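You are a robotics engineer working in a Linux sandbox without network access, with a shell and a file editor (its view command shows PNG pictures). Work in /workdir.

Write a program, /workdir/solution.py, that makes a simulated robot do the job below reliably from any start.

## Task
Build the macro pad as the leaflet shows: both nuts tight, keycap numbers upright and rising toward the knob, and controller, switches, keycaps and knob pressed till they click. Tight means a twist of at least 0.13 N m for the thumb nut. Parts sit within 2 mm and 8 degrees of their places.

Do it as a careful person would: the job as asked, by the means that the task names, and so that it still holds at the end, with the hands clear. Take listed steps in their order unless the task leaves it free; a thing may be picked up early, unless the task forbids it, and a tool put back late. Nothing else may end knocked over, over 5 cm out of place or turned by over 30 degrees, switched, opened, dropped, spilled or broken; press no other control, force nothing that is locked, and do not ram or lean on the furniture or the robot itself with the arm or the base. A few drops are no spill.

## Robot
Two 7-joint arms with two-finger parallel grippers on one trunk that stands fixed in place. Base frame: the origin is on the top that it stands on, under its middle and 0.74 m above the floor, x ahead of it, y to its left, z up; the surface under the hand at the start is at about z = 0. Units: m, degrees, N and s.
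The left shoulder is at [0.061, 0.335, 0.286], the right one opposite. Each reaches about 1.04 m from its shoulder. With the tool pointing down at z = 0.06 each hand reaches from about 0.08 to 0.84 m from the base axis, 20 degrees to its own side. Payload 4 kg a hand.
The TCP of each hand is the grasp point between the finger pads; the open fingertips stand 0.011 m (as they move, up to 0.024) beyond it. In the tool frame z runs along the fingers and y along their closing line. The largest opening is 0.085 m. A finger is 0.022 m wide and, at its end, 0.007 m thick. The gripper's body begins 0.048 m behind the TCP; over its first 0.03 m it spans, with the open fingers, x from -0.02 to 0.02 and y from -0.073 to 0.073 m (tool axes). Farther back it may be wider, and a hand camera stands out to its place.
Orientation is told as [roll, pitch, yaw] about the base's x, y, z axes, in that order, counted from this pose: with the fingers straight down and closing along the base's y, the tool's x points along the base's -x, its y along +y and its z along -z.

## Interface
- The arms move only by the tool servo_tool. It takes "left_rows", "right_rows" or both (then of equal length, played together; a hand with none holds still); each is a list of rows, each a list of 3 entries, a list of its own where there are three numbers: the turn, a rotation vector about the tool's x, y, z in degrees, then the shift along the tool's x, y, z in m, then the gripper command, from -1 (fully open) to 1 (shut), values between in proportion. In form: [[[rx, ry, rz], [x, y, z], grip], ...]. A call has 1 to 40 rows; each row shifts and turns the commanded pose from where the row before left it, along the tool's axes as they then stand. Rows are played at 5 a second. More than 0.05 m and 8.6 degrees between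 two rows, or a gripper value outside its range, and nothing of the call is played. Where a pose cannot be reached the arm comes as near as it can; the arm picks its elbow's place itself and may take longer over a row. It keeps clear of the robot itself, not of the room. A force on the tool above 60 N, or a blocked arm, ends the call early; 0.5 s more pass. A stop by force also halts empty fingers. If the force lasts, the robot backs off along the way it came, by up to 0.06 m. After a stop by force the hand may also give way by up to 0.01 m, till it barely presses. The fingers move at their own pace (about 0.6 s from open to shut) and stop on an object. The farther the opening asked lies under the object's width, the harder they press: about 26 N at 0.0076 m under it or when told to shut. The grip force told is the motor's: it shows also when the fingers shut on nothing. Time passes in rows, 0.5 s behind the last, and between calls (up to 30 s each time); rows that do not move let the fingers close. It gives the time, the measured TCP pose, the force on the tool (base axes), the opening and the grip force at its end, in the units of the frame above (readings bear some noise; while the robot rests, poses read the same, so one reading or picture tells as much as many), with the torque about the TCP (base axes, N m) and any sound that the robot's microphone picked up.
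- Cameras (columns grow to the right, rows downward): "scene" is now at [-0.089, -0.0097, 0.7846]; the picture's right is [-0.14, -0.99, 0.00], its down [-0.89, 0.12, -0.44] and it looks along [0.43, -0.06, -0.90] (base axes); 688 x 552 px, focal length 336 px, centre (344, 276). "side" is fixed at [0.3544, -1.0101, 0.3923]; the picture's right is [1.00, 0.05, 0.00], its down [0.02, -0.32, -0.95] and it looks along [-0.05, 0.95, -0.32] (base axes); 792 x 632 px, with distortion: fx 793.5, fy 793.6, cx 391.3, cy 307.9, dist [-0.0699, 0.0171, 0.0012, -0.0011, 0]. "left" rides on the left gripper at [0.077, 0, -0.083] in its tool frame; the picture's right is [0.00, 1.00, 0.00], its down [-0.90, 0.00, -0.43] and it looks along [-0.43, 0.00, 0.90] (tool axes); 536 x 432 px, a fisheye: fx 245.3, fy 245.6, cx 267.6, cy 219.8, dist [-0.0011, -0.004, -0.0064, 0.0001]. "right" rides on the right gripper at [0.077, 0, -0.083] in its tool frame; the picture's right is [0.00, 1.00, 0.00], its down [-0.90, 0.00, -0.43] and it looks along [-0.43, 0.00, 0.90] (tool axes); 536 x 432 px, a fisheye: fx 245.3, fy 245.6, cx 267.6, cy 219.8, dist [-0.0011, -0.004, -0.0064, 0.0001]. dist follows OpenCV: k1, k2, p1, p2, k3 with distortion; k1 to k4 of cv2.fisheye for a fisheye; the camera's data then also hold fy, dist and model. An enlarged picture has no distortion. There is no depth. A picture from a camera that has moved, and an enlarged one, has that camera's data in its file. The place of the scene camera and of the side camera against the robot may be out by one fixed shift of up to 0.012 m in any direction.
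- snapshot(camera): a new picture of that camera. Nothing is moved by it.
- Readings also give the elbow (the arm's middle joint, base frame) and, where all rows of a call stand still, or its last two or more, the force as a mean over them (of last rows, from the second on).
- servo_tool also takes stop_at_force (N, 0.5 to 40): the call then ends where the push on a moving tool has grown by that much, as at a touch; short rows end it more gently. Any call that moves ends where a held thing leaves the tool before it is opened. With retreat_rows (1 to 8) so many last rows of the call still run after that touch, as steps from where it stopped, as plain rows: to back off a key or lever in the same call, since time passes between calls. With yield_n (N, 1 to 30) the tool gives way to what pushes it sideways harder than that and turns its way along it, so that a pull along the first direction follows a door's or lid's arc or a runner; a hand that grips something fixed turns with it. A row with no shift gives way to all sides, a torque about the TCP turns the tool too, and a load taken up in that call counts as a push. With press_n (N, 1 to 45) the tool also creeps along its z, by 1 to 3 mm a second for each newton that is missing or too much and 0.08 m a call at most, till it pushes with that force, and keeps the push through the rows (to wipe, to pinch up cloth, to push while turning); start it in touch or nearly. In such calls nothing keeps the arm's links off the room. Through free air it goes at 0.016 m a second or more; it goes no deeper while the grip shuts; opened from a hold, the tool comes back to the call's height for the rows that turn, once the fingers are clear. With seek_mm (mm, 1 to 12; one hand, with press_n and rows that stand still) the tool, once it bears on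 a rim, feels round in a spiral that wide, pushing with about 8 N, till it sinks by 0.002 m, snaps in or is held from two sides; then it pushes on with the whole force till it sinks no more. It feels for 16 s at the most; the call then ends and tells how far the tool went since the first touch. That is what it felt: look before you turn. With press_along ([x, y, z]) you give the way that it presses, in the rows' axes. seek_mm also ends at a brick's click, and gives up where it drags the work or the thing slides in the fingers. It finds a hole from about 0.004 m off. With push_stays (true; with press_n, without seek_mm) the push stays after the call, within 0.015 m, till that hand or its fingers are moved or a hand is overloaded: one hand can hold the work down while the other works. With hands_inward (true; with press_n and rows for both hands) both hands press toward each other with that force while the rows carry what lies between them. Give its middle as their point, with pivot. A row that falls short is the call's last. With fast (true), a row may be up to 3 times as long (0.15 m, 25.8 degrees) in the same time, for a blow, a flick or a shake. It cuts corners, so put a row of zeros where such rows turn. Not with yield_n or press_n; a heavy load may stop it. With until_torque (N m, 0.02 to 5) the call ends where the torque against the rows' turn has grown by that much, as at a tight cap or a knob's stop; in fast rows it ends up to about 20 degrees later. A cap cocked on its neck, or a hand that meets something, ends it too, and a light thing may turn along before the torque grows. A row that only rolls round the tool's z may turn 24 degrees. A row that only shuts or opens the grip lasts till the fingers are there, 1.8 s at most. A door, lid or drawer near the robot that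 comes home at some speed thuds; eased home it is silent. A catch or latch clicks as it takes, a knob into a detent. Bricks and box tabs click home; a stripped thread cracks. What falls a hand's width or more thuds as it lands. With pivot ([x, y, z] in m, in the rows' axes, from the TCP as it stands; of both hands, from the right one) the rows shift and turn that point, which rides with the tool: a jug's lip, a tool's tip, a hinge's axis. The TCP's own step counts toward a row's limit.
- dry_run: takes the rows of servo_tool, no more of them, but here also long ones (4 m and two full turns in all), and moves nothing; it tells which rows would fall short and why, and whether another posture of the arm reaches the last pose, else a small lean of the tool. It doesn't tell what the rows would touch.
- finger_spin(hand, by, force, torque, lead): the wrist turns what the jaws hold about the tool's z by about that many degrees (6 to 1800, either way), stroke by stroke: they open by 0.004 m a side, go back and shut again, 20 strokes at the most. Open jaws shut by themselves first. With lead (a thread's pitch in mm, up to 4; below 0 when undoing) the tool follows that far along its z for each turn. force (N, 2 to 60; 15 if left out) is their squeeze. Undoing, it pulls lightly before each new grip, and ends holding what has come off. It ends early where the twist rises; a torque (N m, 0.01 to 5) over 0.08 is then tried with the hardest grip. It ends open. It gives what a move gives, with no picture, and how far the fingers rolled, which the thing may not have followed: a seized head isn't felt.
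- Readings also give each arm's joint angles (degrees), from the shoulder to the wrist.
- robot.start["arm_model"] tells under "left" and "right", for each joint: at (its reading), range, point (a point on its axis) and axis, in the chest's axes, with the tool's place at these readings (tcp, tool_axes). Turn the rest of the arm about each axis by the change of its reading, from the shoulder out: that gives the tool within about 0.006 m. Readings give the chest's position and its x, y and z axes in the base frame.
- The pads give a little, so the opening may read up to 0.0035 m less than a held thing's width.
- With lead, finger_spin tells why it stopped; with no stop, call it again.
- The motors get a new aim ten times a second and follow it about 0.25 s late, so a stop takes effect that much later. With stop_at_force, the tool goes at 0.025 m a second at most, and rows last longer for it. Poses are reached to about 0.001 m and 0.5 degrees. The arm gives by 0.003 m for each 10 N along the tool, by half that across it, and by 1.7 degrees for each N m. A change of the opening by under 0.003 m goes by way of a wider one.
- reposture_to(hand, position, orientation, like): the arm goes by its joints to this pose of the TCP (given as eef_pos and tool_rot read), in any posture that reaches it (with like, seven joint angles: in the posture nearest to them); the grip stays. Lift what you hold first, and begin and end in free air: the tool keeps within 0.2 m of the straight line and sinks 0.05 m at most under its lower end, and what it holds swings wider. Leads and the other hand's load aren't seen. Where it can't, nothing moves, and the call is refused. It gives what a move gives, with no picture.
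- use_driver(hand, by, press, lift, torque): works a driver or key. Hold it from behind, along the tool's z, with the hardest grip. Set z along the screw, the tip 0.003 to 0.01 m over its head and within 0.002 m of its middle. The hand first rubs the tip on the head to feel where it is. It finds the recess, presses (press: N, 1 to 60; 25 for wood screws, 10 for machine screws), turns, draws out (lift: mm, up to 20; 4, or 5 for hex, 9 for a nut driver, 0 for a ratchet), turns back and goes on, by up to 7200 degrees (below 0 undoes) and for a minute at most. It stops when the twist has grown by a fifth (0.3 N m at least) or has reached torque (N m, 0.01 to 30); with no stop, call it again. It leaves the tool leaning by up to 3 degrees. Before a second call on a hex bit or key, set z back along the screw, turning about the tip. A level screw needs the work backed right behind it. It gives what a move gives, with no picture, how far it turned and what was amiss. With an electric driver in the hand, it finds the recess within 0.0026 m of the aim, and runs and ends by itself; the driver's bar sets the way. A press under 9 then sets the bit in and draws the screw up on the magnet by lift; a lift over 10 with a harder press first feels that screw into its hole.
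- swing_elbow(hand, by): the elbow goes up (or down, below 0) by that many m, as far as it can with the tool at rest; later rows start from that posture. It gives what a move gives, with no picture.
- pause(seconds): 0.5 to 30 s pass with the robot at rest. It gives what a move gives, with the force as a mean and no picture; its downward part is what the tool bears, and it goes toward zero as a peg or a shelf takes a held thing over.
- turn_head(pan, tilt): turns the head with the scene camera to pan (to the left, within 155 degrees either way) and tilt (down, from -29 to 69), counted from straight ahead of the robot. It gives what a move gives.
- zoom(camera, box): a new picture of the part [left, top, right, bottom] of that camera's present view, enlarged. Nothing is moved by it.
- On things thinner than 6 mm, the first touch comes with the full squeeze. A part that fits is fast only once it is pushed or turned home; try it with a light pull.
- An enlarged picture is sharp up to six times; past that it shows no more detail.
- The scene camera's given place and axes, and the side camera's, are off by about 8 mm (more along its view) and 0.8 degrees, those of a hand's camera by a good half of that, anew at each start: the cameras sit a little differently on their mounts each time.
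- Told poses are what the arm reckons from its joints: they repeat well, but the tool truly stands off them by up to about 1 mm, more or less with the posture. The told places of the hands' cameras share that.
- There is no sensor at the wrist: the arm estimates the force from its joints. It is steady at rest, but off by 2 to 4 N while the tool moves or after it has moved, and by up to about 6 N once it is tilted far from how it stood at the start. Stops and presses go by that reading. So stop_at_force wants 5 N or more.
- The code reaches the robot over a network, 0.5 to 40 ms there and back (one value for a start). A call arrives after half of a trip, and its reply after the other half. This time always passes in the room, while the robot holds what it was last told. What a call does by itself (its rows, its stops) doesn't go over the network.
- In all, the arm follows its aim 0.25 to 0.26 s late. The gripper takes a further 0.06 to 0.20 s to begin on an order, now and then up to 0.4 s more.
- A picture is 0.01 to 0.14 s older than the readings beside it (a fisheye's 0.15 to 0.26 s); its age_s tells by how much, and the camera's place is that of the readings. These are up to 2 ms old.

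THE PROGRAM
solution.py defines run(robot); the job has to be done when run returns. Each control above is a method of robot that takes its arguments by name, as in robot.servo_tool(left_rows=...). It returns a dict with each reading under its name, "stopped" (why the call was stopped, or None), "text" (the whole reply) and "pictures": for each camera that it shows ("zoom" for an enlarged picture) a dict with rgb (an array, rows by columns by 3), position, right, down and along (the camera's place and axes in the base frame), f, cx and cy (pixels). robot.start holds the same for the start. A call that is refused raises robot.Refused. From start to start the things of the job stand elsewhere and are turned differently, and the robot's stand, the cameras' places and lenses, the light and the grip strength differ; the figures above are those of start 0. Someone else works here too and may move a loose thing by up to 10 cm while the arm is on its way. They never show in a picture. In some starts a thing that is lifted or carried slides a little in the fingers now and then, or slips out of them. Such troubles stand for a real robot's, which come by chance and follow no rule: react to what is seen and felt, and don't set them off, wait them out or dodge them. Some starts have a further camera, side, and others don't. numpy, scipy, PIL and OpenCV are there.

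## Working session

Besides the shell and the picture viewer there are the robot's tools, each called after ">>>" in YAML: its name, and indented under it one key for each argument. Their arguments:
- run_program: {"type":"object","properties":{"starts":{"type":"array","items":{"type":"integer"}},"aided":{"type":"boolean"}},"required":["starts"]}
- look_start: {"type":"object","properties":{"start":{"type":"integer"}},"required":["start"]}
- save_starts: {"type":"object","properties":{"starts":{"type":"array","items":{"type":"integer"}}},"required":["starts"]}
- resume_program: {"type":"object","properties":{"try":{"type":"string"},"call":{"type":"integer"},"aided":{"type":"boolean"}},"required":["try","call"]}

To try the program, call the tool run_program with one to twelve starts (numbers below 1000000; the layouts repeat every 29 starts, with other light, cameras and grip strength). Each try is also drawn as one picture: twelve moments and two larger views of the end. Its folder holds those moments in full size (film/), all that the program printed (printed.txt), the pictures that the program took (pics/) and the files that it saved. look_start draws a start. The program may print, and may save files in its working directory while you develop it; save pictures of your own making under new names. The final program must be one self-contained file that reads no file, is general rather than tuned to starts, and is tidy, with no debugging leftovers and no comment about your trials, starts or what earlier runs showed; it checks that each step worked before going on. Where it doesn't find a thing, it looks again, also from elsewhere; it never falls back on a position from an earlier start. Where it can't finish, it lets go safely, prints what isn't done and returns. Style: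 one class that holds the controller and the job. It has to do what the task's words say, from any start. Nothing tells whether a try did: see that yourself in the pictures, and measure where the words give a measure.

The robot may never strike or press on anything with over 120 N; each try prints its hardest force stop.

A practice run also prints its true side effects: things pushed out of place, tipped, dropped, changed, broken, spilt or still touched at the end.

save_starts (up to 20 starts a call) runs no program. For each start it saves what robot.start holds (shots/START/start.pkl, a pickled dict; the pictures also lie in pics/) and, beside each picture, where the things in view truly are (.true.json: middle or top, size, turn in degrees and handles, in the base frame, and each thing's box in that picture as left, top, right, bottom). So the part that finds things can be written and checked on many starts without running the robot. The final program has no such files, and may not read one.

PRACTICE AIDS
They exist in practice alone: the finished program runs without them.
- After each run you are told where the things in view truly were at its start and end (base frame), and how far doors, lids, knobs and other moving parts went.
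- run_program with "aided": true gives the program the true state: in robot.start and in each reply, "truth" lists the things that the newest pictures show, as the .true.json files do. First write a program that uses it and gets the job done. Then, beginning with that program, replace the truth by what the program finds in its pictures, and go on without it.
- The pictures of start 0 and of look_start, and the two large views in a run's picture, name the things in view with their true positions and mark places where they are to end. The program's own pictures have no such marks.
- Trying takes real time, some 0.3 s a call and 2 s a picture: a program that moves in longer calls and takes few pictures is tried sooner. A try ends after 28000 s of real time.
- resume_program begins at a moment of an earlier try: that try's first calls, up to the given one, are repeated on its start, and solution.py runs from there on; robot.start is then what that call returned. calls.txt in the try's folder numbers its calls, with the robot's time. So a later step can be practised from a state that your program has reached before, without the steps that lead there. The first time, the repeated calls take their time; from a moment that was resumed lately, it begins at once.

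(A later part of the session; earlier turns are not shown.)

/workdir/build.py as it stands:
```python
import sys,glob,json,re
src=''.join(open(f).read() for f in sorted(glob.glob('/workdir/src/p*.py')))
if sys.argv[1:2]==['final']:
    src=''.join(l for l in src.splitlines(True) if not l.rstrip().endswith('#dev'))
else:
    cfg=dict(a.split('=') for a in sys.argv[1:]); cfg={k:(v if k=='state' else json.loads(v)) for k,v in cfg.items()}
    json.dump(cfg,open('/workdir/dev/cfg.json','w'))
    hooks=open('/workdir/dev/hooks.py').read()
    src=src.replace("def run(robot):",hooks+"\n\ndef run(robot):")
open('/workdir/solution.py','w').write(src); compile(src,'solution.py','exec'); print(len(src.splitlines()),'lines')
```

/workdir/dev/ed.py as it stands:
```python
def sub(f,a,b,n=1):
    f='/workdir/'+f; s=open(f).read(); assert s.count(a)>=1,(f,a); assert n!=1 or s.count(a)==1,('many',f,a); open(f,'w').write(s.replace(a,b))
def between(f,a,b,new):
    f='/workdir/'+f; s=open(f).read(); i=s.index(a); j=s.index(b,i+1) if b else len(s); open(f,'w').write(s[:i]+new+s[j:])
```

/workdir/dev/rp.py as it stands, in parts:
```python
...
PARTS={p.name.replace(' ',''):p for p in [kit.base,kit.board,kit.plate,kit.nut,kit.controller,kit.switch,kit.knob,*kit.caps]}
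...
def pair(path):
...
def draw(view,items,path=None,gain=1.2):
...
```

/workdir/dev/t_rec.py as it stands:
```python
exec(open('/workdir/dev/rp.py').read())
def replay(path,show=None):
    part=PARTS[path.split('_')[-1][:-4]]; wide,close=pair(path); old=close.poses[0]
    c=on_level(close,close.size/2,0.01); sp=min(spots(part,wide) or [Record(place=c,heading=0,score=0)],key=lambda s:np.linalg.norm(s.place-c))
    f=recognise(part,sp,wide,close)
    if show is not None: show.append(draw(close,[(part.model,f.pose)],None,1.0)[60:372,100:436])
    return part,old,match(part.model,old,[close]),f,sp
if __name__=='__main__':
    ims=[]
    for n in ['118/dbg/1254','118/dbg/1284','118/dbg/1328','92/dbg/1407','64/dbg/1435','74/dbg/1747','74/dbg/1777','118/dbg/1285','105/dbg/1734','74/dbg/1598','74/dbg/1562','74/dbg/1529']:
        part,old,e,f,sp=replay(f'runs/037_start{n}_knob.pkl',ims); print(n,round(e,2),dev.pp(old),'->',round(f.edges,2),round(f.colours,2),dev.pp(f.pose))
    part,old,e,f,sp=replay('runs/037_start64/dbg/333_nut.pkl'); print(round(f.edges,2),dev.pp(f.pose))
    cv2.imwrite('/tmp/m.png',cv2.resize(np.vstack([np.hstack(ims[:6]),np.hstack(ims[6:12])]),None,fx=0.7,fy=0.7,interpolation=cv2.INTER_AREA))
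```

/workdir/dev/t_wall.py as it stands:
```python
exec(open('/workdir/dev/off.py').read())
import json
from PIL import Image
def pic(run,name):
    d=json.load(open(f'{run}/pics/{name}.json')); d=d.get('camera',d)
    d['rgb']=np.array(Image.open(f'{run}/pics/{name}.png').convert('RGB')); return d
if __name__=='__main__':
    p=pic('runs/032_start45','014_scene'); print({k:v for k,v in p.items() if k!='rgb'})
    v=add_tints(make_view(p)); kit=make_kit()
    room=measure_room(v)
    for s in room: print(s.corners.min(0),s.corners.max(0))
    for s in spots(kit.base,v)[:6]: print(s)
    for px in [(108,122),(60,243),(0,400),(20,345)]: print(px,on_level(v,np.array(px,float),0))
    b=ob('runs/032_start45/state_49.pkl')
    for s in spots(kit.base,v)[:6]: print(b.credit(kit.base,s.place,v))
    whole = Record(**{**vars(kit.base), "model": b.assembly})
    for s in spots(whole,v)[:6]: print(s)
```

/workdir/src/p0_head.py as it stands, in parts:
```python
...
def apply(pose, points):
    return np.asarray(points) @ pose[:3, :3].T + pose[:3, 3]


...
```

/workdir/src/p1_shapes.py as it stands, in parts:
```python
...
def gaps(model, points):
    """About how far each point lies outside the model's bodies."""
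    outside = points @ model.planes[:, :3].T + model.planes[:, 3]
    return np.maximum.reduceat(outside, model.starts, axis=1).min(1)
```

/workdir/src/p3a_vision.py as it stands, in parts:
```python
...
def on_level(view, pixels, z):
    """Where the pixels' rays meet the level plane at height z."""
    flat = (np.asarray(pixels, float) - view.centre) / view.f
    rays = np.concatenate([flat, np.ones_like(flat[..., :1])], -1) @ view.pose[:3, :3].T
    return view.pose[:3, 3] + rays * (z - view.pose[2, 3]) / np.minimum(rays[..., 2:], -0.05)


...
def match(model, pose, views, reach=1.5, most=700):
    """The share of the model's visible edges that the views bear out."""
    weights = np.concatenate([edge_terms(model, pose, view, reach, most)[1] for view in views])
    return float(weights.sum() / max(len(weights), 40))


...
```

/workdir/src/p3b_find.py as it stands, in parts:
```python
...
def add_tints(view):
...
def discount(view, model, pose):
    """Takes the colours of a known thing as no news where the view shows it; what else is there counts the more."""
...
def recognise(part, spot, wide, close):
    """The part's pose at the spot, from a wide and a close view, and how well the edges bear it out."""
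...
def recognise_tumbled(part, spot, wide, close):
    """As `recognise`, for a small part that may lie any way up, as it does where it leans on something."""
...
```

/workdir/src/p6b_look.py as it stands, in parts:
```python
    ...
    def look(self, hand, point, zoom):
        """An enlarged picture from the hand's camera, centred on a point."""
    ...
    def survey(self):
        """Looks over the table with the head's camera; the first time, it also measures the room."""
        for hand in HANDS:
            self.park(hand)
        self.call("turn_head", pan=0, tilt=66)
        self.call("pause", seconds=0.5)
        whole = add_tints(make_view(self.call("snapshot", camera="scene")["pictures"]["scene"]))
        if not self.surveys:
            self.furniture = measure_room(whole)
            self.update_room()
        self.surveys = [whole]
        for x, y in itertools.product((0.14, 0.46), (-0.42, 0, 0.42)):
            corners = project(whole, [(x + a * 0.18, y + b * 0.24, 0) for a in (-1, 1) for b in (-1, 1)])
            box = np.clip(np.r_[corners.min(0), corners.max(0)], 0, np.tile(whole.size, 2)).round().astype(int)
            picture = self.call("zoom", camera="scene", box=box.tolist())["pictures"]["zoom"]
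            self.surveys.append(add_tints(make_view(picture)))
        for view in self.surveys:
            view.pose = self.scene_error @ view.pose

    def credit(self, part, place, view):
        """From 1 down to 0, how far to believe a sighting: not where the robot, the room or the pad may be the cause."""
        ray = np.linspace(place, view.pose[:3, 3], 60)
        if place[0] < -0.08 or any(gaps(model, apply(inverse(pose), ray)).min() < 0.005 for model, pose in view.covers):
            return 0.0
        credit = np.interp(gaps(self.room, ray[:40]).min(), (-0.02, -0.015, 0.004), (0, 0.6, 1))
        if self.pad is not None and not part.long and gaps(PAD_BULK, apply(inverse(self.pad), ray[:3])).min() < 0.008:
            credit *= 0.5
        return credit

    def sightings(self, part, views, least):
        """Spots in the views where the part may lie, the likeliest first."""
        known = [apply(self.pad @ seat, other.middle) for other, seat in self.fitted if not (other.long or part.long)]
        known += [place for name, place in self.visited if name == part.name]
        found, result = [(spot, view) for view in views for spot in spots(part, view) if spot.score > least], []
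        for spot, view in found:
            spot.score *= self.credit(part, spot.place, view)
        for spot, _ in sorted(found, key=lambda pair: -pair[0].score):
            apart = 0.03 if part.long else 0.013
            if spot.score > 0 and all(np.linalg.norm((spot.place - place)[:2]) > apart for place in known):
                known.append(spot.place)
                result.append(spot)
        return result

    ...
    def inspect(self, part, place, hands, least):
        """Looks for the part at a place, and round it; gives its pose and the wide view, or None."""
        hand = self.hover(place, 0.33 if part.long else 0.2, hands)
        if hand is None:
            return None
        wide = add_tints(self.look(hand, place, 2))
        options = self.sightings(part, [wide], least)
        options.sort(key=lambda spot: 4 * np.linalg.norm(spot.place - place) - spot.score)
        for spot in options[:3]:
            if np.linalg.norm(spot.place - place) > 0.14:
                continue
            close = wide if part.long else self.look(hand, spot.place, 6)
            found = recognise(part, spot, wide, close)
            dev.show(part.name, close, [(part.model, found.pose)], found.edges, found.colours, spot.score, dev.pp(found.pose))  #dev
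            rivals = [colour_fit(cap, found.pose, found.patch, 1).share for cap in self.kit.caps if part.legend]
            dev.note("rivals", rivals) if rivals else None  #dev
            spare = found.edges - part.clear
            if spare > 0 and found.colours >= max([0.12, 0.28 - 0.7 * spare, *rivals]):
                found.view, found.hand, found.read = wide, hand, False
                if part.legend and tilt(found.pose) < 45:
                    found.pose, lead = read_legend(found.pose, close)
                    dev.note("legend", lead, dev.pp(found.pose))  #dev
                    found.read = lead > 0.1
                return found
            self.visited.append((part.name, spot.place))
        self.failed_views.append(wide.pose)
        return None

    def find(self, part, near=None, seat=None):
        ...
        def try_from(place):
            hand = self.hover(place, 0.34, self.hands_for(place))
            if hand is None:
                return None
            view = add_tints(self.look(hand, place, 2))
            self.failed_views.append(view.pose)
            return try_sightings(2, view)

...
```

```bash
cd /workdir; cat src/p6a_robot.py; cat dev/t_tum.py; cat dev/t_surv.py; cat dev/rp.py
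```

```text
class MacroPadBuilder:
    """Controls the robot and does the job."""

    def __init__(self, robot):
        self.robot, self.reading, self.kit = robot, robot.start, make_kit()
        self.aim = {hand: self.tool(hand) for hand in HANDS}
        self.opening = dict.fromkeys(HANDS, FULL_OPENING)
        self.lenses = {hand: robot.start["pictures"][hand] for hand in HANDS}
        self.mount = {hand: np.eye(4) for hand in HANDS}
        self.held = dict.fromkeys(HANDS)
        self.trail, self.bumps = {hand: [] for hand in HANDS}, {hand: [] for hand in HANDS}
        self.at_rest, self.clicked = True, False
        self.furniture = [block(-1, 2, 0.4, 2, 2), block(0.68, 2, -2, 2, 2), block(0.45, 2, -2, 2, 0.2)]
        self.scene_error = np.eye(4)
        self.room = self.pad = self.assembly = self.lost_at = None
        self.fitted, self.surveys, self.pops = [], [], []
        self.visited, self.failed_views, self.failed_grasps = [], [], []
        self.update_room()

    # ------------------------------------------------------------ readings and plain moves

    def call(self, control, **arguments):
        reply = getattr(self.robot, control)(**arguments)
        reply = dev.drop(self, control, arguments, reply)  #dev
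        dev.called(self, control, arguments, reply)  #dev
        if "left_eef_pos" in reply:
            self.reading = reply
        for hand in HANDS:
            if self.held[hand] and ("left the tool" in (reply["stopped"] or "") or self.width(hand) < MM):
                self.held[hand], self.lost_at = None, self.tool(hand)[:3, 3]
        sounds = "".join(line for line in reply["text"].splitlines() if line.startswith("heard:"))
        self.clicked = (self.clicked or "snap" in sounds or "click" in sounds) and "pop" not in sounds
        if "pop" in sounds:
            self.pops.append(min((self.tool(hand)[:3, 3] for hand in HANDS), key=lambda place: place[2]))
        return reply

    def tool(self, hand):
        axes = Rotation.from_euler("xyz", self.reading[f"{hand}_tool_rot"], degrees=True).as_matrix()
        return frame(axes, self.reading[f"{hand}_eef_pos"]) @ POINTING_DOWN

    def joints(self, hand):
        return np.array(self.reading[f"{hand}_joint angles"])

    def width(self, hand):
        return self.reading[f"{hand}_width"]

    def glide(self, hand, goal, speed=0.12, **options):
        """Moves the tool along a straight line; tells why it stopped early, if it did."""
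        start, grip = self.aim[hand], 1 - 2 * self.opening[hand] / FULL_OPENING
        step = difference(goal, start)
        count = int(np.clip(np.ceil(max(np.linalg.norm(step[:3]) * 5 / speed, angle(goal, start) / 7)), 1, 40))
        rows = []
        for i in range(count):
            back = moved(start, step * i / count)[:3, :3].T / count
            rows.append([np.degrees(back @ step[3:]).tolist(), (back @ step[:3]).tolist(), float(grip)])
        stopped = self.call("servo_tool", **{f"{hand}_rows": rows}, **options)["stopped"]
        self.aim[hand], self.at_rest = self.tool(hand) if stopped else goal, False
        return stopped

    def nudge(self, hand, goal):
        """Moves the tool until its readings, which friction keeps a little off the aim, agree with the goal."""
        self.glide(hand, goal, 0.05)
        for _ in range(3):
            error = difference(goal, self.tool(hand))
            if np.linalg.norm(error[:2]) < 0.45 * MM and abs(error[2]) < MM and np.linalg.norm(error[3:]) < 0.007:
                break
            self.glide(hand, moved(goal, 0.7 * error))
            self.aim[hand] = goal

    def roll(self, hand, degrees, advance=0.0):
        """Turns the tool about its own axis, clockwise as it looks, and moves it that far along the axis."""
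        count, grip = int(abs(degrees) / 17) + 1, 1 - 2 * self.opening[hand] / FULL_OPENING
        rows = [[[0, 0, float(degrees / count)], [0, 0, float(advance / count)], float(grip)]] * count
        stopped = self.call("servo_tool", **{f"{hand}_rows": rows})["stopped"]
        self.aim[hand] = self.tool(hand) if stopped else self.aim[hand] @ turn("z", degrees) @ shift(z=advance)
        self.at_rest = False
        return stopped

    def set_opening(self, hand, opening):
        self.opening[hand] = min(opening, FULL_OPENING)
        self.glide(hand, self.aim[hand])

    def swing(self, hand, joints, goal=None):
        """Moves the arm by its joints to a posture, by halves where the robot refuses; tells whether it got there."""
        goal, start = skeleton(hand, joints)[2] if goal is None else goal, self.joints(hand)
        turned = Rotation.from_matrix((goal @ POINTING_DOWN)[:3, :3]).as_euler("xyz", degrees=True)
        try:
            stopped = self.call("reposture_to", hand=hand, position=goal[:3, 3].tolist(), orientation=turned.tolist(),
                                like=joints.tolist())["stopped"]
        except self.robot.Refused:
            dev.note("refused", np.round(start), np.round(joints))  #dev
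            return (np.abs(joints - start).max() > 16 and self.swing(hand, (start + joints) / 2)
                    and self.swing(hand, joints, goal))
        self.aim[hand], self.at_rest = self.tool(hand) if stopped else goal, False
        self.trail[hand].append(start)
        if stopped and "left the tool" not in stopped:
            self.bumps[hand].append(self.joints(hand))
        return not stopped

    # ------------------------------------------------------------ keeping clear of things

    def update_room(self):
        self.room = edge_model(robot_solids() + placed(self.furniture, self.scene_error), 1000)

    def clearance(self, hand, joints, tool, opening, load=None):
        """The least gap between the arm, with what it holds, and the room, the other arm or where it met something."""
        balls = hand_balls(opening)
        behind = balls[:, 2] < -0.04
        balls[:, :3] = apply(tool, balls[:, :3])
        body = balls[behind]
        least = np.min(body[:, 2] - body[:, 3]) - 0.012
        for bump in self.bumps[hand]:
            least = min(least, distance(tool, skeleton(hand, bump)[2]) - 0.05)
        if self.pad is not None:
            least = min(least, np.min(gaps(PAD_BULK, apply(inverse(self.pad), body[:, :3])) - body[:, 3]))
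        balls = np.vstack([balls, arm_balls(hand, joints)[3:]])
        if load is not None:
            corners = apply(tool @ load.pose, load.part.model.corners[:8])
            balls = np.vstack([balls, np.c_[corners, np.zeros(8)]])
        other = PARKED_BALLS[other_hand(hand)]
        apart = np.linalg.norm(balls[:, None, :3] - other[:, :3], axis=2) - other[:, 3]
        return min(least, np.min(np.minimum(gaps(self.room, balls[:, :3]), apart.min(1)) - balls[:, 3]))

    def unseen(self, tool, point):
        """Whether the robot's body or the room stands between the hand's camera and a point."""
        return gaps(self.room, np.linspace(apply(tool, CAMERA[:3, 3]), point, 12)[:9]).min() < 0.014

    def column(self, hand, bottom, opening, rise, load=None):
        """A way down to a tool pose: from travelling height along the tool, and the last `rise` straight down."""
        near = raised(bottom, rise)
        top = near @ shift(z=max(TRAVEL_HEIGHT - near[2, 3], 0) / near[2, 2])
        best, blind = None, 2.0 * (rise > 0 and self.unseen(near, apply(bottom, (0, 0, 0.02))))
        for swivel in (0, 15, -15, 30, -30, 50):
            poses = (bottom, near, top) if rise else (top,)
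            ways = [posture(hand, pose, swivel) for pose in poses]
            if any(way is None for way in ways) or np.ptp(ways, axis=0).max() > 40:
                continue
            gap = min(self.clearance(hand, way, pose, opening, load) for way, pose in zip(ways, poses))
            strain = np.max(np.maximum(JOINT_LOW + 10 - ways, ways - (JOINT_HIGH - 10)), initial=0) / 10
            strain = 0.4 * strain + 0.02 * max(22 - abs(ways[0][5]), 0)
            cost = blind + strain + 0.006 * abs(swivel) + 40 * max(0.02 - gap, 0)
            if gap > 0.002 and (best is None or cost < best.cost):
                best = Record(hand=hand, bottom=bottom, near=near, top=top, joints=ways[-1], cost=cost, gap=gap)
            if best is not None and best.cost < blind + 0.1:
                break
        return best

    def room_for(self, hand, joints):
        """The arm's clearance in a posture, and the height of its fingertips or of what they hold."""
        tool, load = skeleton(hand, joints)[2], self.held[hand]
        ends = [(0, 0, 0.024)] if load is None else apply(load.pose, load.part.model.corners[:8])
        return np.array([self.clearance(hand, joints, tool, self.width(hand), load), apply(tool, ends)[:, 2].min()])

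    def path_is_clear(self, hand, start, end, growth):
        """Whether the straight way between two postures is roomy; near its ends it may be as tight as these."""
        steps, gain = int(np.abs(end - start).max() / 5) + 3, growth * np.abs(end - start)[:4].max()
        first, last = self.room_for(hand, start) - 0.003, self.room_for(hand, end) - 0.003
        for share in sorted(np.linspace(0, 1, steps)[1:-1], key=lambda share: abs(share - 0.5)):
            needed = np.min([(0.015, 0.053), first + gain * share, last + gain * (1 - share)], 0)
            if (self.room_for(hand, start + (end - start) * share) < needed).any():
                return False
        return True

    def free_postures(self, hand, start, end, attempt):
        """Postures well clear of everything: some near the way between two others, some with the arm drawn in.

        What the hand holds is carried low, unless no way was found like that.
        """
        chance = np.random.default_rng(attempt)
        for i in range(120):
            via = start + (end - start) * np.clip(chance.uniform(-0.2, 1.2), 0, 1)
            via += chance.normal(0, [15, 12, 6, 15, 8, 12, 30]) * (0.3 + i / 100) + [0, -8, 0, 0, 0, 4, 0]
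            if i % 2:
                via[1:5] = chance.uniform(-10, 45), via[2] * chance.uniform(), chance.uniform(55, 125), via[4] / 2
                via[5] = chance.normal(175, 12) - via[1] - via[3]
            for _ in range(3 if self.holds(hand) and not attempt else 0):
                drop = np.clip(self.room_for(hand, via)[1] - 0.066, -0.06, 0.06)
                via = follow(hand, via, np.r_[-drop * UP, 0, 0, 0])
            via = np.clip(via, JOINT_LOW, JOINT_HIGH)
            if (self.room_for(hand, via) > (0.022, 0.06)).all():
                yield via

    def route(self, hand, end, attempt):
        """The postures at which to stop on a short way to another; None if no way is found."""
        start, growth = self.joints(hand), 0.00015 * (2 - attempt)
        if self.path_is_clear(hand, start, end, growth):
            return []
        postures = np.array([start, end, *self.free_postures(hand, start, end, attempt), *self.trail[hand][-12:]])
        steps = np.abs(postures[:, None] - postures)
        lengths, clear = steps.max(2) + 0.2 * steps.sum(2) + 25, set()
        lengths += 1500 * self.holds(hand) * np.array([max(skeleton(hand, via)[2][2, 3] - 0.11, 0) for via in postures])
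        lengths[0, 1] = np.inf
        for _ in range(500):
            before, path = dijkstra(lengths, indices=0, return_predecessors=True)[1], [1]
            if before[1] < 0:
                break
            while path[0]:
                path.insert(0, before[path[0]])
            for leg in zip(path, path[1:]):
                if leg not in clear and not self.path_is_clear(hand, *postures[list(leg)], growth):
                    lengths[leg] = np.inf
                    break
                clear.add(leg)
            else:
                return postures[path[1:-1]]
        return None

    def travel(self, hand, goal, joints):
        """Takes the arm through free air to a posture, by a detour where the direct way is not clear."""
        if np.abs(joints - self.joints(hand)).max() < 8 and distance(goal, self.aim[hand]) < 0.06:
            return self.glide(hand, goal) is None
        for attempt in range(3):
            route = self.route(hand, joints, attempt)
            dev.note("via", *np.round(route)) if route is not None and len(route) else None  #dev
            if route is not None and all(self.swing(hand, via) for via in route) and self.swing(hand, joints, goal):
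                return True
        dev.note("no path", np.round(self.joints(hand)), np.round(joints))  #dev
        return False

    def is_parked(self, hand):
        return np.abs(self.joints(hand) - PARKED)[:6].max() < 12

    def park(self, hand):
        for _ in range(3):
            if self.is_parked(hand) or self.travel(hand, skeleton(hand, PARKED)[2], PARKED):
                return
            self.glide(hand, self.aim[hand] @ shift(z=-0.05))
        raise RuntimeError(f"the {hand} arm finds no way to its parking place")

    def enter(self, column):
        """Goes to the top of a column, with the other arm out of the way."""
        self.park(other_hand(column.hand))
        return self.travel(column.hand, column.top, column.joints)

    def leave(self, hand, rise=0.025):
        """Goes straight up, and on along the tool to travelling height."""
        near = raised(self.aim[hand], rise)
        top = near @ shift(z=max(TRAVEL_HEIGHT - near[2, 3], 0) / near[2, 2])
        if tilt(near) < 175:
            self.glide(hand, near, 0.08)
        self.glide(hand, top)

    def effort(self, column):
        """What it costs to get to a column and work there."""
        return column.cost + 0.002 * np.abs(column.joints - self.joints(column.hand)).max()
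exec(open('/workdir/dev/rp.py').read())
def tumble(path):
    part=PARTS[path.split('_')[-1][:-4]]; wide,close=pair(path)
    c=on_level(close,close.size/2,0.01); sp=Record(place=c,heading=0,score=0)
    t=time.time(); f=recognise_tumbled(part,sp,wide,close); f.t=time.time()-t
    return part,close,f
if __name__=='__main__':
    ims=[]
    for n in sys.argv[1:]:
        part,close,f=tumble(glob.glob('runs/'+n.replace(':','_start',1).replace(':','/dbg/')+'_*.pkl')[0]); print(n,part.name,round(f.edges,2),round(f.colours,2),dev.pp(f.pose),round(f.t,1))
        ims.append(cv2.resize(draw(close,[(part.model,f.pose)],None,1.2)[66:366,118:418],(250,250),interpolation=cv2.INTER_AREA))
    ims+=[0*ims[0]]*(-len(ims)%6); cv2.imwrite('/tmp/m.png',np.vstack([np.hstack(ims[i:i+6]) for i in range(0,len(ims),6)]))
exec(open('/workdir/dev/rp.py').read())
def survey_at(run,n):
    L=sorted(glob.glob(run+'/pics/*_zoom.json'),key=lambda f:int(os.path.basename(f).split('_')[0]))
    L=[f for f in L if int(os.path.basename(f).split('_')[0])>n][:6]
    return [add_tints(make_view(pic(run,os.path.basename(f)[:-5]))) for f in L]
def crop(views,p,h=60,s=3):
    v=min(views,key=lambda v:np.abs(project(v,p)/v.size-0.5).max()); c=project(v,p)
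    return v,cv2.resize(cv2.getRectSubPix(np.ascontiguousarray(v.rgb[:,:,::-1]),(2*h,2*h),tuple(map(float,c))),None,fx=s,fy=s,interpolation=cv2.INTER_CUBIC)
if __name__=='__main__':
    ims=[]
    for run,n,p,name in [('105',935,(0.368,0.483,0.009),'controller'),('105',1630,(0.15,0.11,0.009),'keycapF5'),('119',1033,(0.132,-0.049,0.007),'switch'),('119',1912,(0.236,-0.087,0.03),'keycapF6')]:
        V=survey_at('runs/038_start'+run,n); v,im=crop(V,np.array(p)); ims.append(im)
        print(run,[(np.round(s.place[:2],3),round(s.score,2)) for s in spots(PARTS[name],v) if np.linalg.norm(s.place[:2]-p[:2])<0.06])
    cv2.imwrite('/tmp/m.png',np.hstack(ims))
# replay helpers
exec(open('/workdir/dev/t_wall.py').read().split("if __name__")[0])
import os,re,functools
kit=make_kit()
PARTS={p.name.replace(' ',''):p for p in [kit.base,kit.board,kit.plate,kit.nut,kit.controller,kit.switch,kit.knob,*kit.caps]}
@functools.cache
def index(run):
    out=[]
    for f in sorted(glob.glob(run+'/pics/*_zoom.json'),key=lambda f:int(os.path.basename(f).split('_')[0])):
        d=json.load(open(f)); out.append((os.path.basename(f)[:-5],d))
    return out
def pair(path):
    run=path.split('/dbg')[0]; close=dbg(path); L=index(run)
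    small=cv2.resize(close.rgb,(67,54),interpolation=cv2.INTER_AREA).astype(float)
    c=[(np.abs(cv2.resize(pic(run,n)['rgb'],(67,54),interpolation=cv2.INTER_AREA)-small).mean(),i) for i,(n,d) in enumerate(L) if abs(d['f']-close.f)<1 and np.linalg.norm(np.array(d['position'])-close.pose[:3,3])<0.02]
    i=min(c)[1]; mount=inverse(camera_pose(L[i][1]))@close.pose
    j=i
    while L[j][1]['f']>900 and j>0: j-=1
    p=pic(run,L[j][0]); wide=add_tints(make_view(p,camera_pose(p)@mount)); wide.name=L[j][0]
    p=pic(run,L[i][0]); c2=make_view(p,close.pose); c2.poses=close.poses; c2.d=close.d
    w=close.d['width'] if np.linalg.norm(0)==1 else None
    return wide,c2
def draw(view,items,path=None,gain=1.2):
    im=np.clip(view.rgb[:,:,::-1]*gain,0,255).astype(np.uint8).copy()
    for model,pose in items:
        idx,px,n=visible_edges(model,pose,view,900)
        if not len(idx): continue
        o,c=nearest_edges(view,px,n,1.5); w=c*np.exp(-0.5*(o/1.5)**2)
        for p,k in zip(px,w): cv2.circle(im,(int(round(p[0]*8)),int(round(p[1]*8))),6,(255,255,0) if k>0.4 else (255,0,255),-1,cv2.LINE_AA,3)
    if path: cv2.imwrite(path,im)
    return im
```

```bash
cd /workdir; cat src/p2_parts.py | sed -n 90,170p; cat dev/t_reg.py; cat lg.sh
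```

```text
        pad += placed([mark(None, oblong(3.3, 18, at=(-3.3 * way, -19.2)), 11)], turn("y", 90 * way))
    place = shift(y=-opening / 2, z=finger_reach(opening)) @ turn("x", 90)
    return edge_model(placed(pad, place) + placed(pad, turn("z", 180) @ place), 0.8)


def fingers_shape(opening):
    """The gripper as plain blocks in the tool's frame: the pads, their thicker backs and the body."""
    inner, tip = opening / 2, finger_reach(opening)
    finger = [block(-0.011, 0.011, inner, inner + 0.007, tip, tip - 0.038),
              block(-0.008, 0.008, inner, inner + 0.014, tip - 0.007, tip - 0.038),
              block(-0.016, 0.016, inner + 0.003, inner + 0.04, tip - 0.038, -0.08)]
    body = block(-0.02, 0.02, -0.073, 0.073, -0.048, -0.078)
    return edge_model(finger + placed(finger, turn("z", 180)) + [body], 2.0)


@functools.cache
def fingertips(opening):
    """Points on the fingers' ends, in the tool's frame."""
    points = fingers_shape(opening).points
    return points[points[:, 2] > -0.005]


def faces(across, half_width, half_length, x=0.0):
    """Two opposite faces of a part that may be gripped: across which heading, their size, and where along its x."""
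    return Record(across=across, width=2 * half_width * MM, half_length=half_length * MM, x=x * MM)


def make_part(name, model, colours, area, lies, likeness, sides, band, lowest, seats, entry, slack, top, **more):
    """What the robot knows of a kind of part (mm and degrees).

    colours, area: how it shows from above. lies: how it can rest, as (heading of the tilt's axis, tilt).
    likeness: the turn after which its shape is the same. band: the heights between which the pads hold it.
    lowest: how low on it the fingertips may be. entry: how far above its seat it first meets it.
    slack: the least and the most that it may be above its seat when let go. top: where to press on it.
    taper: how its faces slope. clear: the share of its edges that a picture must show.
    started: the height under which it is surely in its seat. calm: the tilts at which it may be laid down.
    slope: how far from level the line across the gripped faces may be. firm: the least hold that will do.
    """
    restings = [turn("x", by) @ turn("z", -about) for about, by in lies]
    restings = [raised(pose, -apply(pose, model.corners)[:, 2].min()) for pose in restings]
    low, high = model.corners.min(0), model.corners.max(0)
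    usual = dict(long=False, round=False, legend=False, clicks=False, taper=0, clear=0.58, started=(entry - 1) * MM,
                 calm=(0, 18), slope=0.15, firm=0.08)
    return Record(**{**usual, **more}, name=name, model=model, colours=colours, area=area, restings=restings,
                  likeness=likeness, sides=sides, band=np.multiply(band, MM), lowest=lowest * MM,
                  middle=(low + high) / 2, radius=np.linalg.norm(high - low) / 2, entry=entry * MM,
                  seats=[shift(*np.multiply(seat, MM)) for seat in seats], slack=np.multiply(slack, MM),
                  top=np.multiply(top, MM))


def make_kit():
    """The parts. `board_end` is the board as gripped by its sockets or encoder, to be laid across the base."""
    flat, board = dict(long=True, clear=0.68, started=6 * MM, calm=(0, 0)), board_shape()
    return Record(
        base=make_part("base", base_shape(), ("dark", "yellow"), 15700, [(0, 0)], 360, [], (1, 10), 1,
                       [], 0, (0, 0), (0, 0, 11), long=True, clear=0.55),
        board=make_part("board", board, ("green",), 11000, [(0, 0)], 360, [faces(90, 22, 60)], (0, 1.6), -4,
                        [(0, 0, BOARD_LEVEL)], 16, (-1, 4), (0, 0, 1.6), firm=0.62, **flat),
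        board_end=make_part("board", board, ("green",), 11000, [(0, 0)], 360,
                            [faces(90, 17.2, 10, -112), faces(0, 9.8, 10, -112), faces(0, 6, 5, 112), faces(90, 6, 5, 112)],
                            (1.6, 6.6), 2.1, itertools.product((-37, 37), (-90, -20, 20, 90), [11]), 25, (0, 0),
                            (0, 0, 1.6), firm=0.2, **flat),
        plate=make_part("plate", plate_shape(), ("grey",), 7600, [(0, 0)], 360, [faces(90, 22, 45)], (0, 5), 0.8,
                        [(0, 0, PLATE_LEVEL)], 14.4, (-1, 4), (0, -10, 5), slope=0.5, **flat),
        nut=make_part("nut", nut_shape(), ("yellow",), 260, [(0, 0), (11.25, 90), (0, 180)], 22.5,
                      [faces(by, 8.83, 1.7) for by in np.arange(11.25, 180, 22.5)], (2.5, 11.5), 2.5,
                      [(*at, PLATE_TOP) for at in STUDS], 9.5, (0, 4), (0, 0, 12),
                      round=True, started=6.5 * MM, clear=0.55),
        controller=make_part("controller", controller_shape(), ("blue", "dark"), 480,
                             [(0, 0), (0, 180), (90, 101), (270, 101)], 360, [faces(0, 9, 11), faces(90, 16.9, 6)],
                             (4.5, 8), 4, [(-112, 0, BOARD_LEVEL + 2.6)], 4, (1.5, 2), (0, -2, 9), clicks=True),
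        switch=make_part("switch", switch_shape(), ("grey", "red", "dark"), 250, [(0, by) for by in (0, 31.3, 74, 110, 136)],
                         90, [faces(0, 7.8, 7), faces(90, 7.8, 7)], (0, 1), -2.2, [(*at, PLATE_TOP) for at in KEYS],
                         8, (2, 4), (0, 0, 10.25), clicks=True, taper=11.8, started=5 * MM, clear=0.52, calm=(26, 33)),
        caps=[make_part(f"keycap F{i + 1}", keycap_shape(colour), (colour,), 330, [(0, 0), (0, 97.8), (0, 180)], 90,
                        [faces(0, 9, 7), faces(90, 9, 7)], (1, 11.7), 2, [(*KEYS[i], PLATE_TOP + 6.5)], 4, (1.5, 2),
                        (0, 0, 11.7), clicks=True, taper=7.8, legend=True)
              for i, colour in enumerate(CAP_COLOURS)],
        knob=make_part("knob", knob_shape(), ("grey",), 260, [(0, 0), (0, 87), (0, 180)], 15,
                       [faces(by, 9.9, 1.3) for by in np.arange(7.5, 180, 15)], (1, 15), 3, [(112, 0, BOARD_LEVEL + 12)],
                       10, (2.5, 3.5), (0, 0, 16), clicks=True, round=True, clear=0.5))
exec(open('/workdir/dev/t_rec.py').read().split("if __name__=='__main__':")[0])
from multiprocessing import Pool
cv2.setNumThreads(1)
def cases(runs):
    for f in sorted(sum((glob.glob(f'/workdir/runs/{r}_start*/log.txt') for r in runs),[])):
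        last=None
        for l in open(f):
            w=l.split(); m=re.match(r'\d+_(\w+)',w[3])
            if m and m[1] in PARTS: last=(f[:-7]+'dbg/'+w[3]+'.pkl',float(w[4]),float(w[5]))
            if w[3]=='shut' and last and float(w[4])>0.005: yield last; last=None
def one(c):
    try: part,old,e,f,sp=replay(c[0])
    except Exception as x: return c[0],None,repr(x)
    d=np.linalg.norm(apply(old,part.middle)-apply(f.pose,part.middle))/MM; a=np.degrees(np.arccos(np.clip(old[:3,2]@f.pose[:3,2],-1,1)))
    return c[0],part.name,(c[1],c[2],f.edges,f.colours,d,a,part.clear,sp.score)
if __name__=='__main__':
    C=[c for c in cases(sys.argv[2:]) if re.search(sys.argv[1],c[0].split('/')[-1])]; print(len(C))
    R=Pool(2).map(one,C,4); pickle.dump(R,open('/tmp/reg.pkl','wb'))
    for p,n,r in R:
        if n is None or r[4]>4 or r[5]>8 or r[2]<r[6] or r[3]<0.3: print(p[14:],np.round(r,2) if n else r)
#!/bin/bash
# lg.sh run [from] [to] : filtered log
awk -v a=${2:-0} -v b=${3:-99999} '{c=substr($1,2)+0; if(c>=a&&c<=b) print}' /workdir/runs/$1/log.txt | grep -v -E "${EX:-rivals| roll }" | sed -E 's/ r[0-9]+ / /; s/ [0-9]+_([a-zA-Z])/ \1/' | cut -c1-${W:-170}
```

```bash
cd /workdir; cat > /tmp/e1.py <<'EOF'
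exec(open('/workdir/dev/ed.py').read())
f='src/p6b_look.py'
sub(f,'''        for view in self.surveys:
            view.pose = self.scene_error @ view.pose

    def credit(self, part, place, view):
        """From 1 down to 0, how far to believe a sighting: not where the robot, the room or the pad may be the cause."""
''','''        self.align_surveys()

    def align_surveys(self):
        """Shifts the head's views by as much as its camera is out, and takes the pad's colours out of the close ones."""
        for view in self.surveys:
            view.pose = self.scene_error @ view.pose
        for view in self.surveys[1:] if self.pad is not None else []:
            discount(view, self.assembly, self.pad)

    def look_round(self, hand, place, part):
        """A wide view from the hand's camera in which to look for a part."""
        view = add_tints(self.look(hand, place, 2))
        return view if part.long else discount(view, self.assembly, self.pad)

    def credit(self, place, view):
        """From 1 down to 0, how far to believe a sighting: not where the robot or the room may be the cause."""
''')
between(f,'''        credit = np.interp(gaps(self.room, ray[:40])''','''    def sightings(''','''        return np.interp(gaps(self.room, ray[:40]).min(), (-0.02, -0.015, 0.004), (0, 0.6, 1))

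''')
sub(f,'''        known = [apply(self.pad @ seat, other.middle) for other, seat in self.fitted if not (other.long or part.long)]
        known += [place''','''        known = [place''')
sub(f,'self.credit(part, spot.place, view)','self.credit(spot.place, view)')
sub(f,'wide = add_tints(self.look(hand, place, 2))','wide = self.look_round(hand, place, part)')
sub(f,'''            view = add_tints(self.look(hand, place, 2))
            self.failed''','''            view = self.look_round(hand, place, part)
            self.failed''')
f='src/p6d_job.py'
sub(f,'''        for view in self.surveys:
            view.pose = self.scene_error @ view.pose
''','''        self.align_surveys()
''')
EOF
python3 /tmp/e1.py; cat dev/ed.py; sed -n 60,80p src/p6b_look.py; cat dev/t_rec.py
cat > dev/t_weak.py <<'EOF'
exec(open('/workdir/dev/rp.py').read())
from multiprocessing import Pool
cv2.setNumThreads(1)
def cases(runs):
    for f in sorted(sum((glob.glob(f'/workdir/runs/{r}_start*/log.txt') for r in runs),[])):
        for l in open(f):
            w=l.split(); m=re.match(r'\d+_(\w+)',w[3])
            if m and m[1] in PARTS and not PARTS[m[1]].long and float(w[4])<PARTS[m[1]].clear+0.12: yield (f[:-7]+'dbg/'+w[3]+'.pkl',float(w[4]),float(w[5]))
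if __name__=='__main__':
    for r in sys.argv[1:]:
        C=list(cases([r])); print(r,len(C),{n:sum(c[0].endswith(n+'.pkl') for c in C) for n in PARTS})
EOF
python3 dev/t_weak.py 029 037 038
```

```text
def sub(f,a,b,n=1):
    f='/workdir/'+f; s=open(f).read(); assert s.count(a)>=1,(f,a); assert n!=1 or s.count(a)==1,('many',f,a); open(f,'w').write(s.replace(a,b))
def between(f,a,b,new):
    f='/workdir/'+f; s=open(f).read(); i=s.index(a); j=s.index(b,i+1) if b else len(s); open(f,'w').write(s[:i]+new+s[j:])
        """Shifts the head's views by as much as its camera is out, and takes the pad's colours out of the close ones."""
        for view in self.surveys:
            view.pose = self.scene_error @ view.pose
        for view in self.surveys[1:] if self.pad is not None else []:
            discount(view, self.assembly, self.pad)

    def look_round(self, hand, place, part):
        """A wide view from the hand's camera in which to look for a part."""
        view = add_tints(self.look(hand, place, 2))
        return view if part.long else discount(view, self.assembly, self.pad)

    def credit(self, place, view):
        """From 1 down to 0, how far to believe a sighting: not where the robot or the room may be the cause."""
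        ray = np.linspace(place, view.pose[:3, 3], 60)
        if place[0] < -0.08 or any(gaps(model, apply(inverse(pose), ray)).min() < 0.005 for model, pose in view.covers):
            return 0.0
        return np.interp(gaps(self.room, ray[:40]).min(), (-0.02, -0.015, 0.004), (0, 0.6, 1))

    def sightings(self, part, views, least):
        """Spots in the views where the part may lie, the likeliest first."""
        known = [place for name, place in self.visited if name == part.name]
exec(open('/workdir/dev/rp.py').read())
def replay(path,show=None):
    part=PARTS[path.split('_')[-1][:-4]]; wide,close=pair(path); old=close.poses[0]
    c=on_level(close,close.size/2,0.01); sp=min(spots(part,wide) or [Record(place=c,heading=0,score=0)],key=lambda s:np.linalg.norm(s.place-c))
    f=recognise(part,sp,wide,close)
    if show is not None: show.append(draw(close,[(part.model,f.pose)],None,1.0)[60:372,100:436])
    return part,old,match(part.model,old,[close]),f,sp
if __name__=='__main__':
    ims=[]
    for n in ['118/dbg/1254','118/dbg/1284','118/dbg/1328','92/dbg/1407','64/dbg/1435','74/dbg/1747','74/dbg/1777','118/dbg/1285','105/dbg/1734','74/dbg/1598','74/dbg/1562','74/dbg/1529']:
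        part,old,e,f,sp=replay(f'runs/037_start{n}_knob.pkl',ims); print(n,round(e,2),dev.pp(old),'->',round(f.edges,2),round(f.colours,2),dev.pp(f.pose))
    part,old,e,f,sp=replay('runs/037_start64/dbg/333_nut.pkl'); print(round(f.edges,2),dev.pp(f.pose))
    cv2.imwrite('/tmp/m.png',cv2.resize(np.vstack([np.hstack(ims[:6]),np.hstack(ims[6:12])]),None,fx=0.7,fy=0.7,interpolation=cv2.INTER_AREA))
029 253 {'base': 0, 'board': 0, 'plate': 0, 'nut': 17, 'controller': 5, 'switch': 206, 'knob': 24, 'keycapF1': 0, 'keycapF2': 0, 'keycapF3': 1, 'keycapF4': 0, 'keycapF5': 0, 'keycapF6': 0}
037 507 {'base': 0, 'board': 0, 'plate': 0, 'nut': 9, 'controller': 10, 'switch': 120, 'knob': 340, 'keycapF1': 0, 'keycapF2': 0, 'keycapF3': 0, 'keycapF4': 0, 'keycapF5': 28, 'keycapF6': 0}
038 659 {'base': 0, 'board': 0, 'plate': 0, 'nut': 47, 'controller': 19, 'switch': 547, 'knob': 35, 'keycapF1': 1, 'keycapF2': 1, 'keycapF3': 1, 'keycapF4': 0, 'keycapF5': 6, 'keycapF6': 2}
```

```bash
cd /workdir; cat >> dev/t_weak.py <<'EOF'
def one(c):
    path=c[0]
    try:
        part=PARTS[path.split('_')[-1][:-4]]; wide,close=pair(path); old=close.poses[0]
        sp=Record(place=on_level(close,close.size/2,0.01),heading=0,score=0)
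        f=recognise(part,sp,wide,close); t=time.time(); g=recognise_tumbled(part,sp,wide,close); t=time.time()-t
        im=cv2.resize(draw(close,[(part.model,g.pose)],None,1.2)[66:366,118:418],(200,200),interpolation=cv2.INTER_AREA)
        return dict(path=path,name=part.name,clear=part.clear,e=f.edges,c=f.colours,p=f.pose,te=g.edges,tc=g.colours,tp=g.pose,t=t,im=im)
    except Exception as x: print(path,repr(x)); return None
if __name__=='__main__':
    C=[c for c in cases(['029']) if not c[0].endswith('switch.pkl') or c[1]<0.58][::2]
    D=list(cases(['038'])); C+=[c for c in D if not c[0].endswith('switch.pkl')][::2]+[c for c in D if c[0].endswith('switch.pkl')][::4]
    print(len(C)); R=[r for r in Pool(2).map(one,C,4) if r]; pickle.dump(R,open('/tmp/weak.pkl','wb')); print(np.mean([r['t'] for r in R]))
EOF
export OMP_NUM_THREADS=1; python3 build.py >/dev/null; time python3 dev/t_weak.py
```

```text
317
Still running in the background as job /tmp/bash_jobs.1000/b82931e496af (pid 11461).
```

```bash
cd /workdir; sed -n 1,88p src/p2_parts.py; sed -n 1,131p src/p3a_vision.py
```

```text
# ---------------------------------------------------------------- the kit
# The pad's frame: x toward the knob, y away from the yellow stripe, z up from the table.

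KEYS = [(-47.625 + 19.05 * i, y) for i, y in enumerate((-6, -2, 3, 6, 3, -2))]
STUDS = [(-76, 5), (76, 5)]
CAP_COLOURS = ("red", "orange", "yellow", "green", "blue", "purple")
BOARD_LEVEL, PLATE_LEVEL, PLATE_TOP = 18.0, 19.6, 24.55
PITCH = 0.8 * MM


def base_shape():
    pieces = [solid("dark", oblong(131, 30, 0.8), 0, 10, edges="t"),
              mark("yellow", oblong(126.5, 2.2, at=(0, -26.5)), 11.2)]
    for x, y in ((-119, 16), (0, 17), (119, 16)):
        pieces += [solid("yellow", ring(3.55, (x, way * y), 6, 30), 11, 18) for way in (-1, 1)]
    for at in STUDS:
        pieces += [solid("yellow", ring(5.55, at, 6, 30), 11, 18), solid("grey", ring(2.5, at, 16), 18, 33, edges="r"),
                   solid("grey", ring(2.5, at, 16), 33, 34, ring(1.5, at, 16), edges="t")]
    return edge_model(pieces, 1.0)


def board_shape():
    pieces = [solid("green", oblong(126, 22), 0, 1.6)]
    pieces += [mark(None, ring(2.85, at, 16), 1.6) for at in STUDS + KEYS]
    pieces += [solid("dark", oblong(2.15, 17.2, at=(-112 + x, 0)), 1.6, 6.6) for x in (-7.62, 7.62)]
    pieces += [solid("grey", oblong(6, 6, at=(112, 0)), 1.6, 8.1), solid("grey", ring(3, (112, 0)), 8.1, 21, edges="r"),
               solid("grey", ring(3, (112, 0)), 21, 21.8, ring(2, (112, 0)), edges="t")]
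    return edge_model(pieces, 1.0)


def plate_shape():
    pieces = [solid("grey", oblong(87, 22), 0, 5)]
    pieces += [mark("wood", oblong(7.1, 7.1, at=at), 5) for at in KEYS]
    pieces += [mark("wood", ring(2.8, at, 16), 5) for at in STUDS]
    return edge_model(pieces, 1.0)


def nut_shape():
    return edge_model([solid("yellow", ring(6.2, sides=16), 0, 2.5, edges="br"),
                       solid("yellow", ring(9, sides=16), 2.5, 11.5, edges="brt"),
                       solid("yellow", ring(9, sides=16), 11.5, 12, ring(8.5, sides=16), edges="t"),
                       mark(None, ring(2.55, sides=16), 12), mark(None, ring(2.55, sides=16), 0, -1)], 0.7)


def controller_shape():
    pieces = [solid("blue", oblong(9, 16.45), 6.4, 8), solid("dark", oblong(3.5, 3.5, at=(0, -3)), 8, 9),
              solid("grey", oblong(4.4, 3.45, 0.7, at=(0, 13.9)), 8, 11, edges="bt")]
    for x in (-7.62, 7.62):
        pieces += [solid("dark", oblong(1.25, 15.25, at=(x, 0)), 4, 6.4, edges="b"),
                   solid(None, oblong(0.4, 14.4, at=(x, 0)), 0, 4, edges="")]
        pieces += [mark(None, oblong(0.42, 0.42, at=(x, 2.54 * (i - 5.5))), 8.9) for i in range(12)]
    return edge_model(pieces, 0.7)


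def switch_shape():
    return edge_model([solid("dark", ring(2, sides=12), -7.7, -4.9, edges="br"),
                       solid("dark", oblong(6.4, 6.4), -4.9, 0, oblong(6.95, 6.95), edges="bs"),
                       solid("grey", oblong(7.8, 7.8, 0.7), 0, 1, edges="bt"),
                       solid("grey", oblong(6.95, 6.95, 0.55), 1, 6.5, oblong(5.8, 5.8, 0.55), edges="bt"),
                       mark("red", oblong(3, 3), 6.6),
                       solid("red", oblong(2.04, 0.67), 6.6, 10.25, edges="st"),
                       solid("red", oblong(0.67, 2.04), 6.6, 10.25, edges="st")], 0.6)


def keycap_shape(colour):
    return edge_model([solid(colour, oblong(9.07, 9.07, 0.7), 0, 11.1, oblong(7.5, 7.5, 0.7), edges="br"),
                       solid(colour, oblong(7.5, 7.5, 0.7), 11.1, 11.7, oblong(7.04, 7.04, 0.5), edges="t")], 0.6)


def knob_shape():
    """Its side mirrors the table, all but a band down the middle."""
    return edge_model([solid("wood", ring(10), 0, 15, edges="brt"), solid("grey", ring(10), 15, 16, ring(9), edges="t"),
                       solid("grey", ring(5.5), 0, 15, edges=""), solid("grey", ring(10), 0, 1, edges=""),
                       mark(None, ring(3.2, sides=16), 0, -1)], 0.7)


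def finger_reach(opening):
    """How far the fingertips stand beyond the TCP at this opening."""
    return np.sqrt((59.4 * MM) ** 2 - (opening / 2 - 4.9 * MM) ** 2) - 35.1 * MM


def pads_shape(opening):
    """The two finger pads in the tool's frame."""
    arc = np.radians([0, 30, 60, 90])
    corner = np.c_[7.4 + 3.6 * np.cos(arc), 3.6 * np.sin(arc) - 3.6]
    outline = np.vstack([(11, -37.2), corner, corner[::-1] * (-1, 1), (-11, -37.2)])
    pad = [solid(None, outline, 0, 1.57, edges="bt"), solid(None, outline, 1.57, 6.6, edges="")]

# ---------------------------------------------------------------- pictures and model fitting

def make_view(picture, pose=None):
    """A pinhole picture with its camera pose (x right, y down, z along) and a smoothed copy."""
    if pose is None:
        pose = camera_pose(picture)
    rgb = np.ascontiguousarray(picture["rgb"][:, :, :3])
    tone = cv2.GaussianBlur(rgb.astype(np.float32), (0, 0), 0.9)
    return Record(rgb=rgb, tone=tone, pose=pose, f=picture["f"], covers=[],
                  centre=np.array([picture["cx"], picture["cy"]]) - 0.5, size=np.array(rgb.shape[1::-1]))


def camera_pose(picture):
    axes = np.array([picture["right"], picture["down"], picture["along"]], float).T
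    return frame(Rotation.from_matrix(axes).as_matrix(), picture["position"])


def project(view, points):
    seen = apply(inverse(view.pose), points)
    return seen[..., :2] / np.maximum(seen[..., 2:], 1e-3) * view.f + view.centre


def on_level(view, pixels, z):
    """Where the pixels' rays meet the level plane at height z."""
    flat = (np.asarray(pixels, float) - view.centre) / view.f
    rays = np.concatenate([flat, np.ones_like(flat[..., :1])], -1) @ view.pose[:3, :3].T
    return view.pose[:3, 3] + rays * (z - view.pose[2, 3]) / np.minimum(rays[..., 2:], -0.05)


def sample(image, pixels):
    pixels = pixels.astype(np.float32)
    return cv2.remap(image, pixels[..., 0], pixels[..., 1], cv2.INTER_LINEAR, borderMode=cv2.BORDER_REPLICATE)


def visible_edges(model, pose, view, most=700):
    """The edge points that the view should show: their indices, pixels and normals in the picture."""
    eye = apply(inverse(pose), view.pose[:3, 3])
    sight = unit(eye - model.points)
    first, second = np.sum(sight * model.first, 1), np.sum(sight * model.second, 1)
    shown = np.where(model.rounded, first * second < 0, np.maximum(first, second) > 0.03)
    pixels = project(view, apply(pose, model.points))
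    shown &= ((pixels > 4) & (pixels < view.size - 5)).all(1) & (np.abs(np.sum(sight * model.along, 1)) < 0.97)
    index = np.flatnonzero(shown)
    index = index[np.linspace(0, len(index) - 1, min(len(index), most)).astype(int)]
    index = index[~hidden(model, model.points[index], eye)]
    for cover, place in view.covers:
        back = inverse(place)
        index = index[~hidden(cover, apply(back @ pose, model.points[index]), apply(back, view.pose[:3, 3]))]
    ahead = project(view, apply(pose, model.points[index] + 0.1 * MM * model.along[index]))
    along = unit(ahead - pixels[index])
    return index, pixels[index], np.c_[-along[:, 1], along[:, 0]]


def nearest_edges(view, pixels, normals, reach):
    """For each point the offset along its normal to the likeliest edge in the picture, and its clearness."""
    steps = np.arange(-int(2.5 * reach) - 3, int(2.5 * reach) + 4)
    line = pixels[:, None] + steps[None, :, None] * normals[:, None]
    side = 1.5 * np.c_[normals[:, 1], -normals[:, 0]][:, None]
    profile = sum(sample(view.tone, line + k * side) for k in (-1, 0, 1)) / 3
    slope = np.linalg.norm(profile[:, 2:] - profile[:, :-2], axis=2) / 2
    before, peak, after = slope[:, :-2], slope[:, 1:-1], slope[:, 2:]
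    offset = steps[2:-2] + np.clip((after - before) / (2 * np.maximum(2 * peak - before - after, 1e-6)), -0.5, 0.5)
    faint = 0.045 * (profile[:, 2:-2].mean(2) + 25)
    clear = np.where((peak >= before) & (peak > after), peak ** 2 / (peak ** 2 + faint ** 2), 0.0)
    best = np.argmax(clear * np.exp(-0.5 * (offset / reach) ** 2), axis=1)
    rows = np.arange(len(pixels))
    return offset[rows, best], clear[rows, best]


def edge_terms(model, pose, view, reach, most=700):
    """Offsets to the picture's edges, their weights, and how they change with a step of the pose."""
    index, pixels, normals = visible_edges(model, pose, view, most)
    if not len(index):
        return np.zeros(0), np.zeros(0), np.zeros((0, 6)), np.zeros((0, 3))
    offset, clear = nearest_edges(view, pixels, normals, reach)
    points = apply(pose, model.points[index])
    seen = apply(inverse(view.pose), points)
    slope = np.c_[normals, -np.sum(normals * seen[:, :2], 1) / seen[:, 2]] * view.f / seen[:, 2:]
    slope = slope @ view.pose[:3, :3].T
    weight = clear * np.exp(-0.5 * (offset / reach) ** 2)
    return offset, weight, np.c_[slope, np.cross(points - pose[:3, 3], slope)], points


def fit(model, pose, views, leeway, reaches=(8, 5, 3, 2, 1.3), axes=np.eye(3)):
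    """Pulls the model onto the views' edges. `leeway` is how far off it may be: along the axes (mm) and about them."""
    prior, spread = pose, np.r_[np.multiply(leeway[:3], MM), np.radians(leeway[3:])]
    scaled = np.kron(np.eye(2), axes) / spread
    stiffness = scaled @ scaled.T
    for reach in reaches:
        for _ in range(4):
            matrix, pull = stiffness.copy(), stiffness @ difference(prior, pose)
            for view in views:
                offset, weight, slopes, _ = edge_terms(model, pose, view, reach)
                weight = weight / (4 * reach ** 2)
                matrix += slopes.T @ (slopes * weight[:, None])
                pull += slopes.T @ (offset * weight)
            step = np.linalg.solve(matrix, pull)
            pose = moved(pose, step)
            if np.abs(step[:3]).max() < 0.01 * MM * reach and np.abs(step[3:]).max() < 0.0005 * reach:
                break
    return pose


def match(model, pose, views, reach=1.5, most=700):
    """The share of the model's visible edges that the views bear out."""
    weights = np.concatenate([edge_terms(model, pose, view, reach, most)[1] for view in views])
    return float(weights.sum() / max(len(weights), 40))


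def support(model, pose, views):
    """How strongly the views speak for a pose, to compare poses: edges that show count for it, missing ones against."""
    return float(sum(np.sum(edge_terms(model, pose, view, 1.5, 3000)[1] - 0.3) for view in views))


def coarser(view, factor):
    """The view with so many times fewer pixels to a side."""
    tone = cv2.resize(view.tone, None, fx=1 / factor, fy=1 / factor, interpolation=cv2.INTER_AREA)
    return Record(tone=tone, pose=view.pose, f=view.f / factor, covers=view.covers,
                  centre=(view.centre + 0.5) / factor - 0.5, size=np.array(tone.shape[1::-1]))


def search(model, starts, views, leeway, factor, axes=np.eye(3), most=20):
    """Fits the model from the likeliest of many starts, first in coarser views, and gives the best pose."""
    rough = [coarser(view, factor) for view in views]
    starts = sorted(starts, key=lambda start: -match(model, start, rough, 3, 150))[:most]
    poses = [fit(model, start, rough, leeway, (5, 3, 2, 1.3), axes) for start in starts]
    poses = sorted(poses, key=lambda pose: -match(model, pose, rough))[:most // 4]
    poses = [fit(model, pose, views, leeway, (5, 3, 2, 1.3), axes) for pose in poses]
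    return max(poses, key=lambda pose: support(model, pose, views))
```

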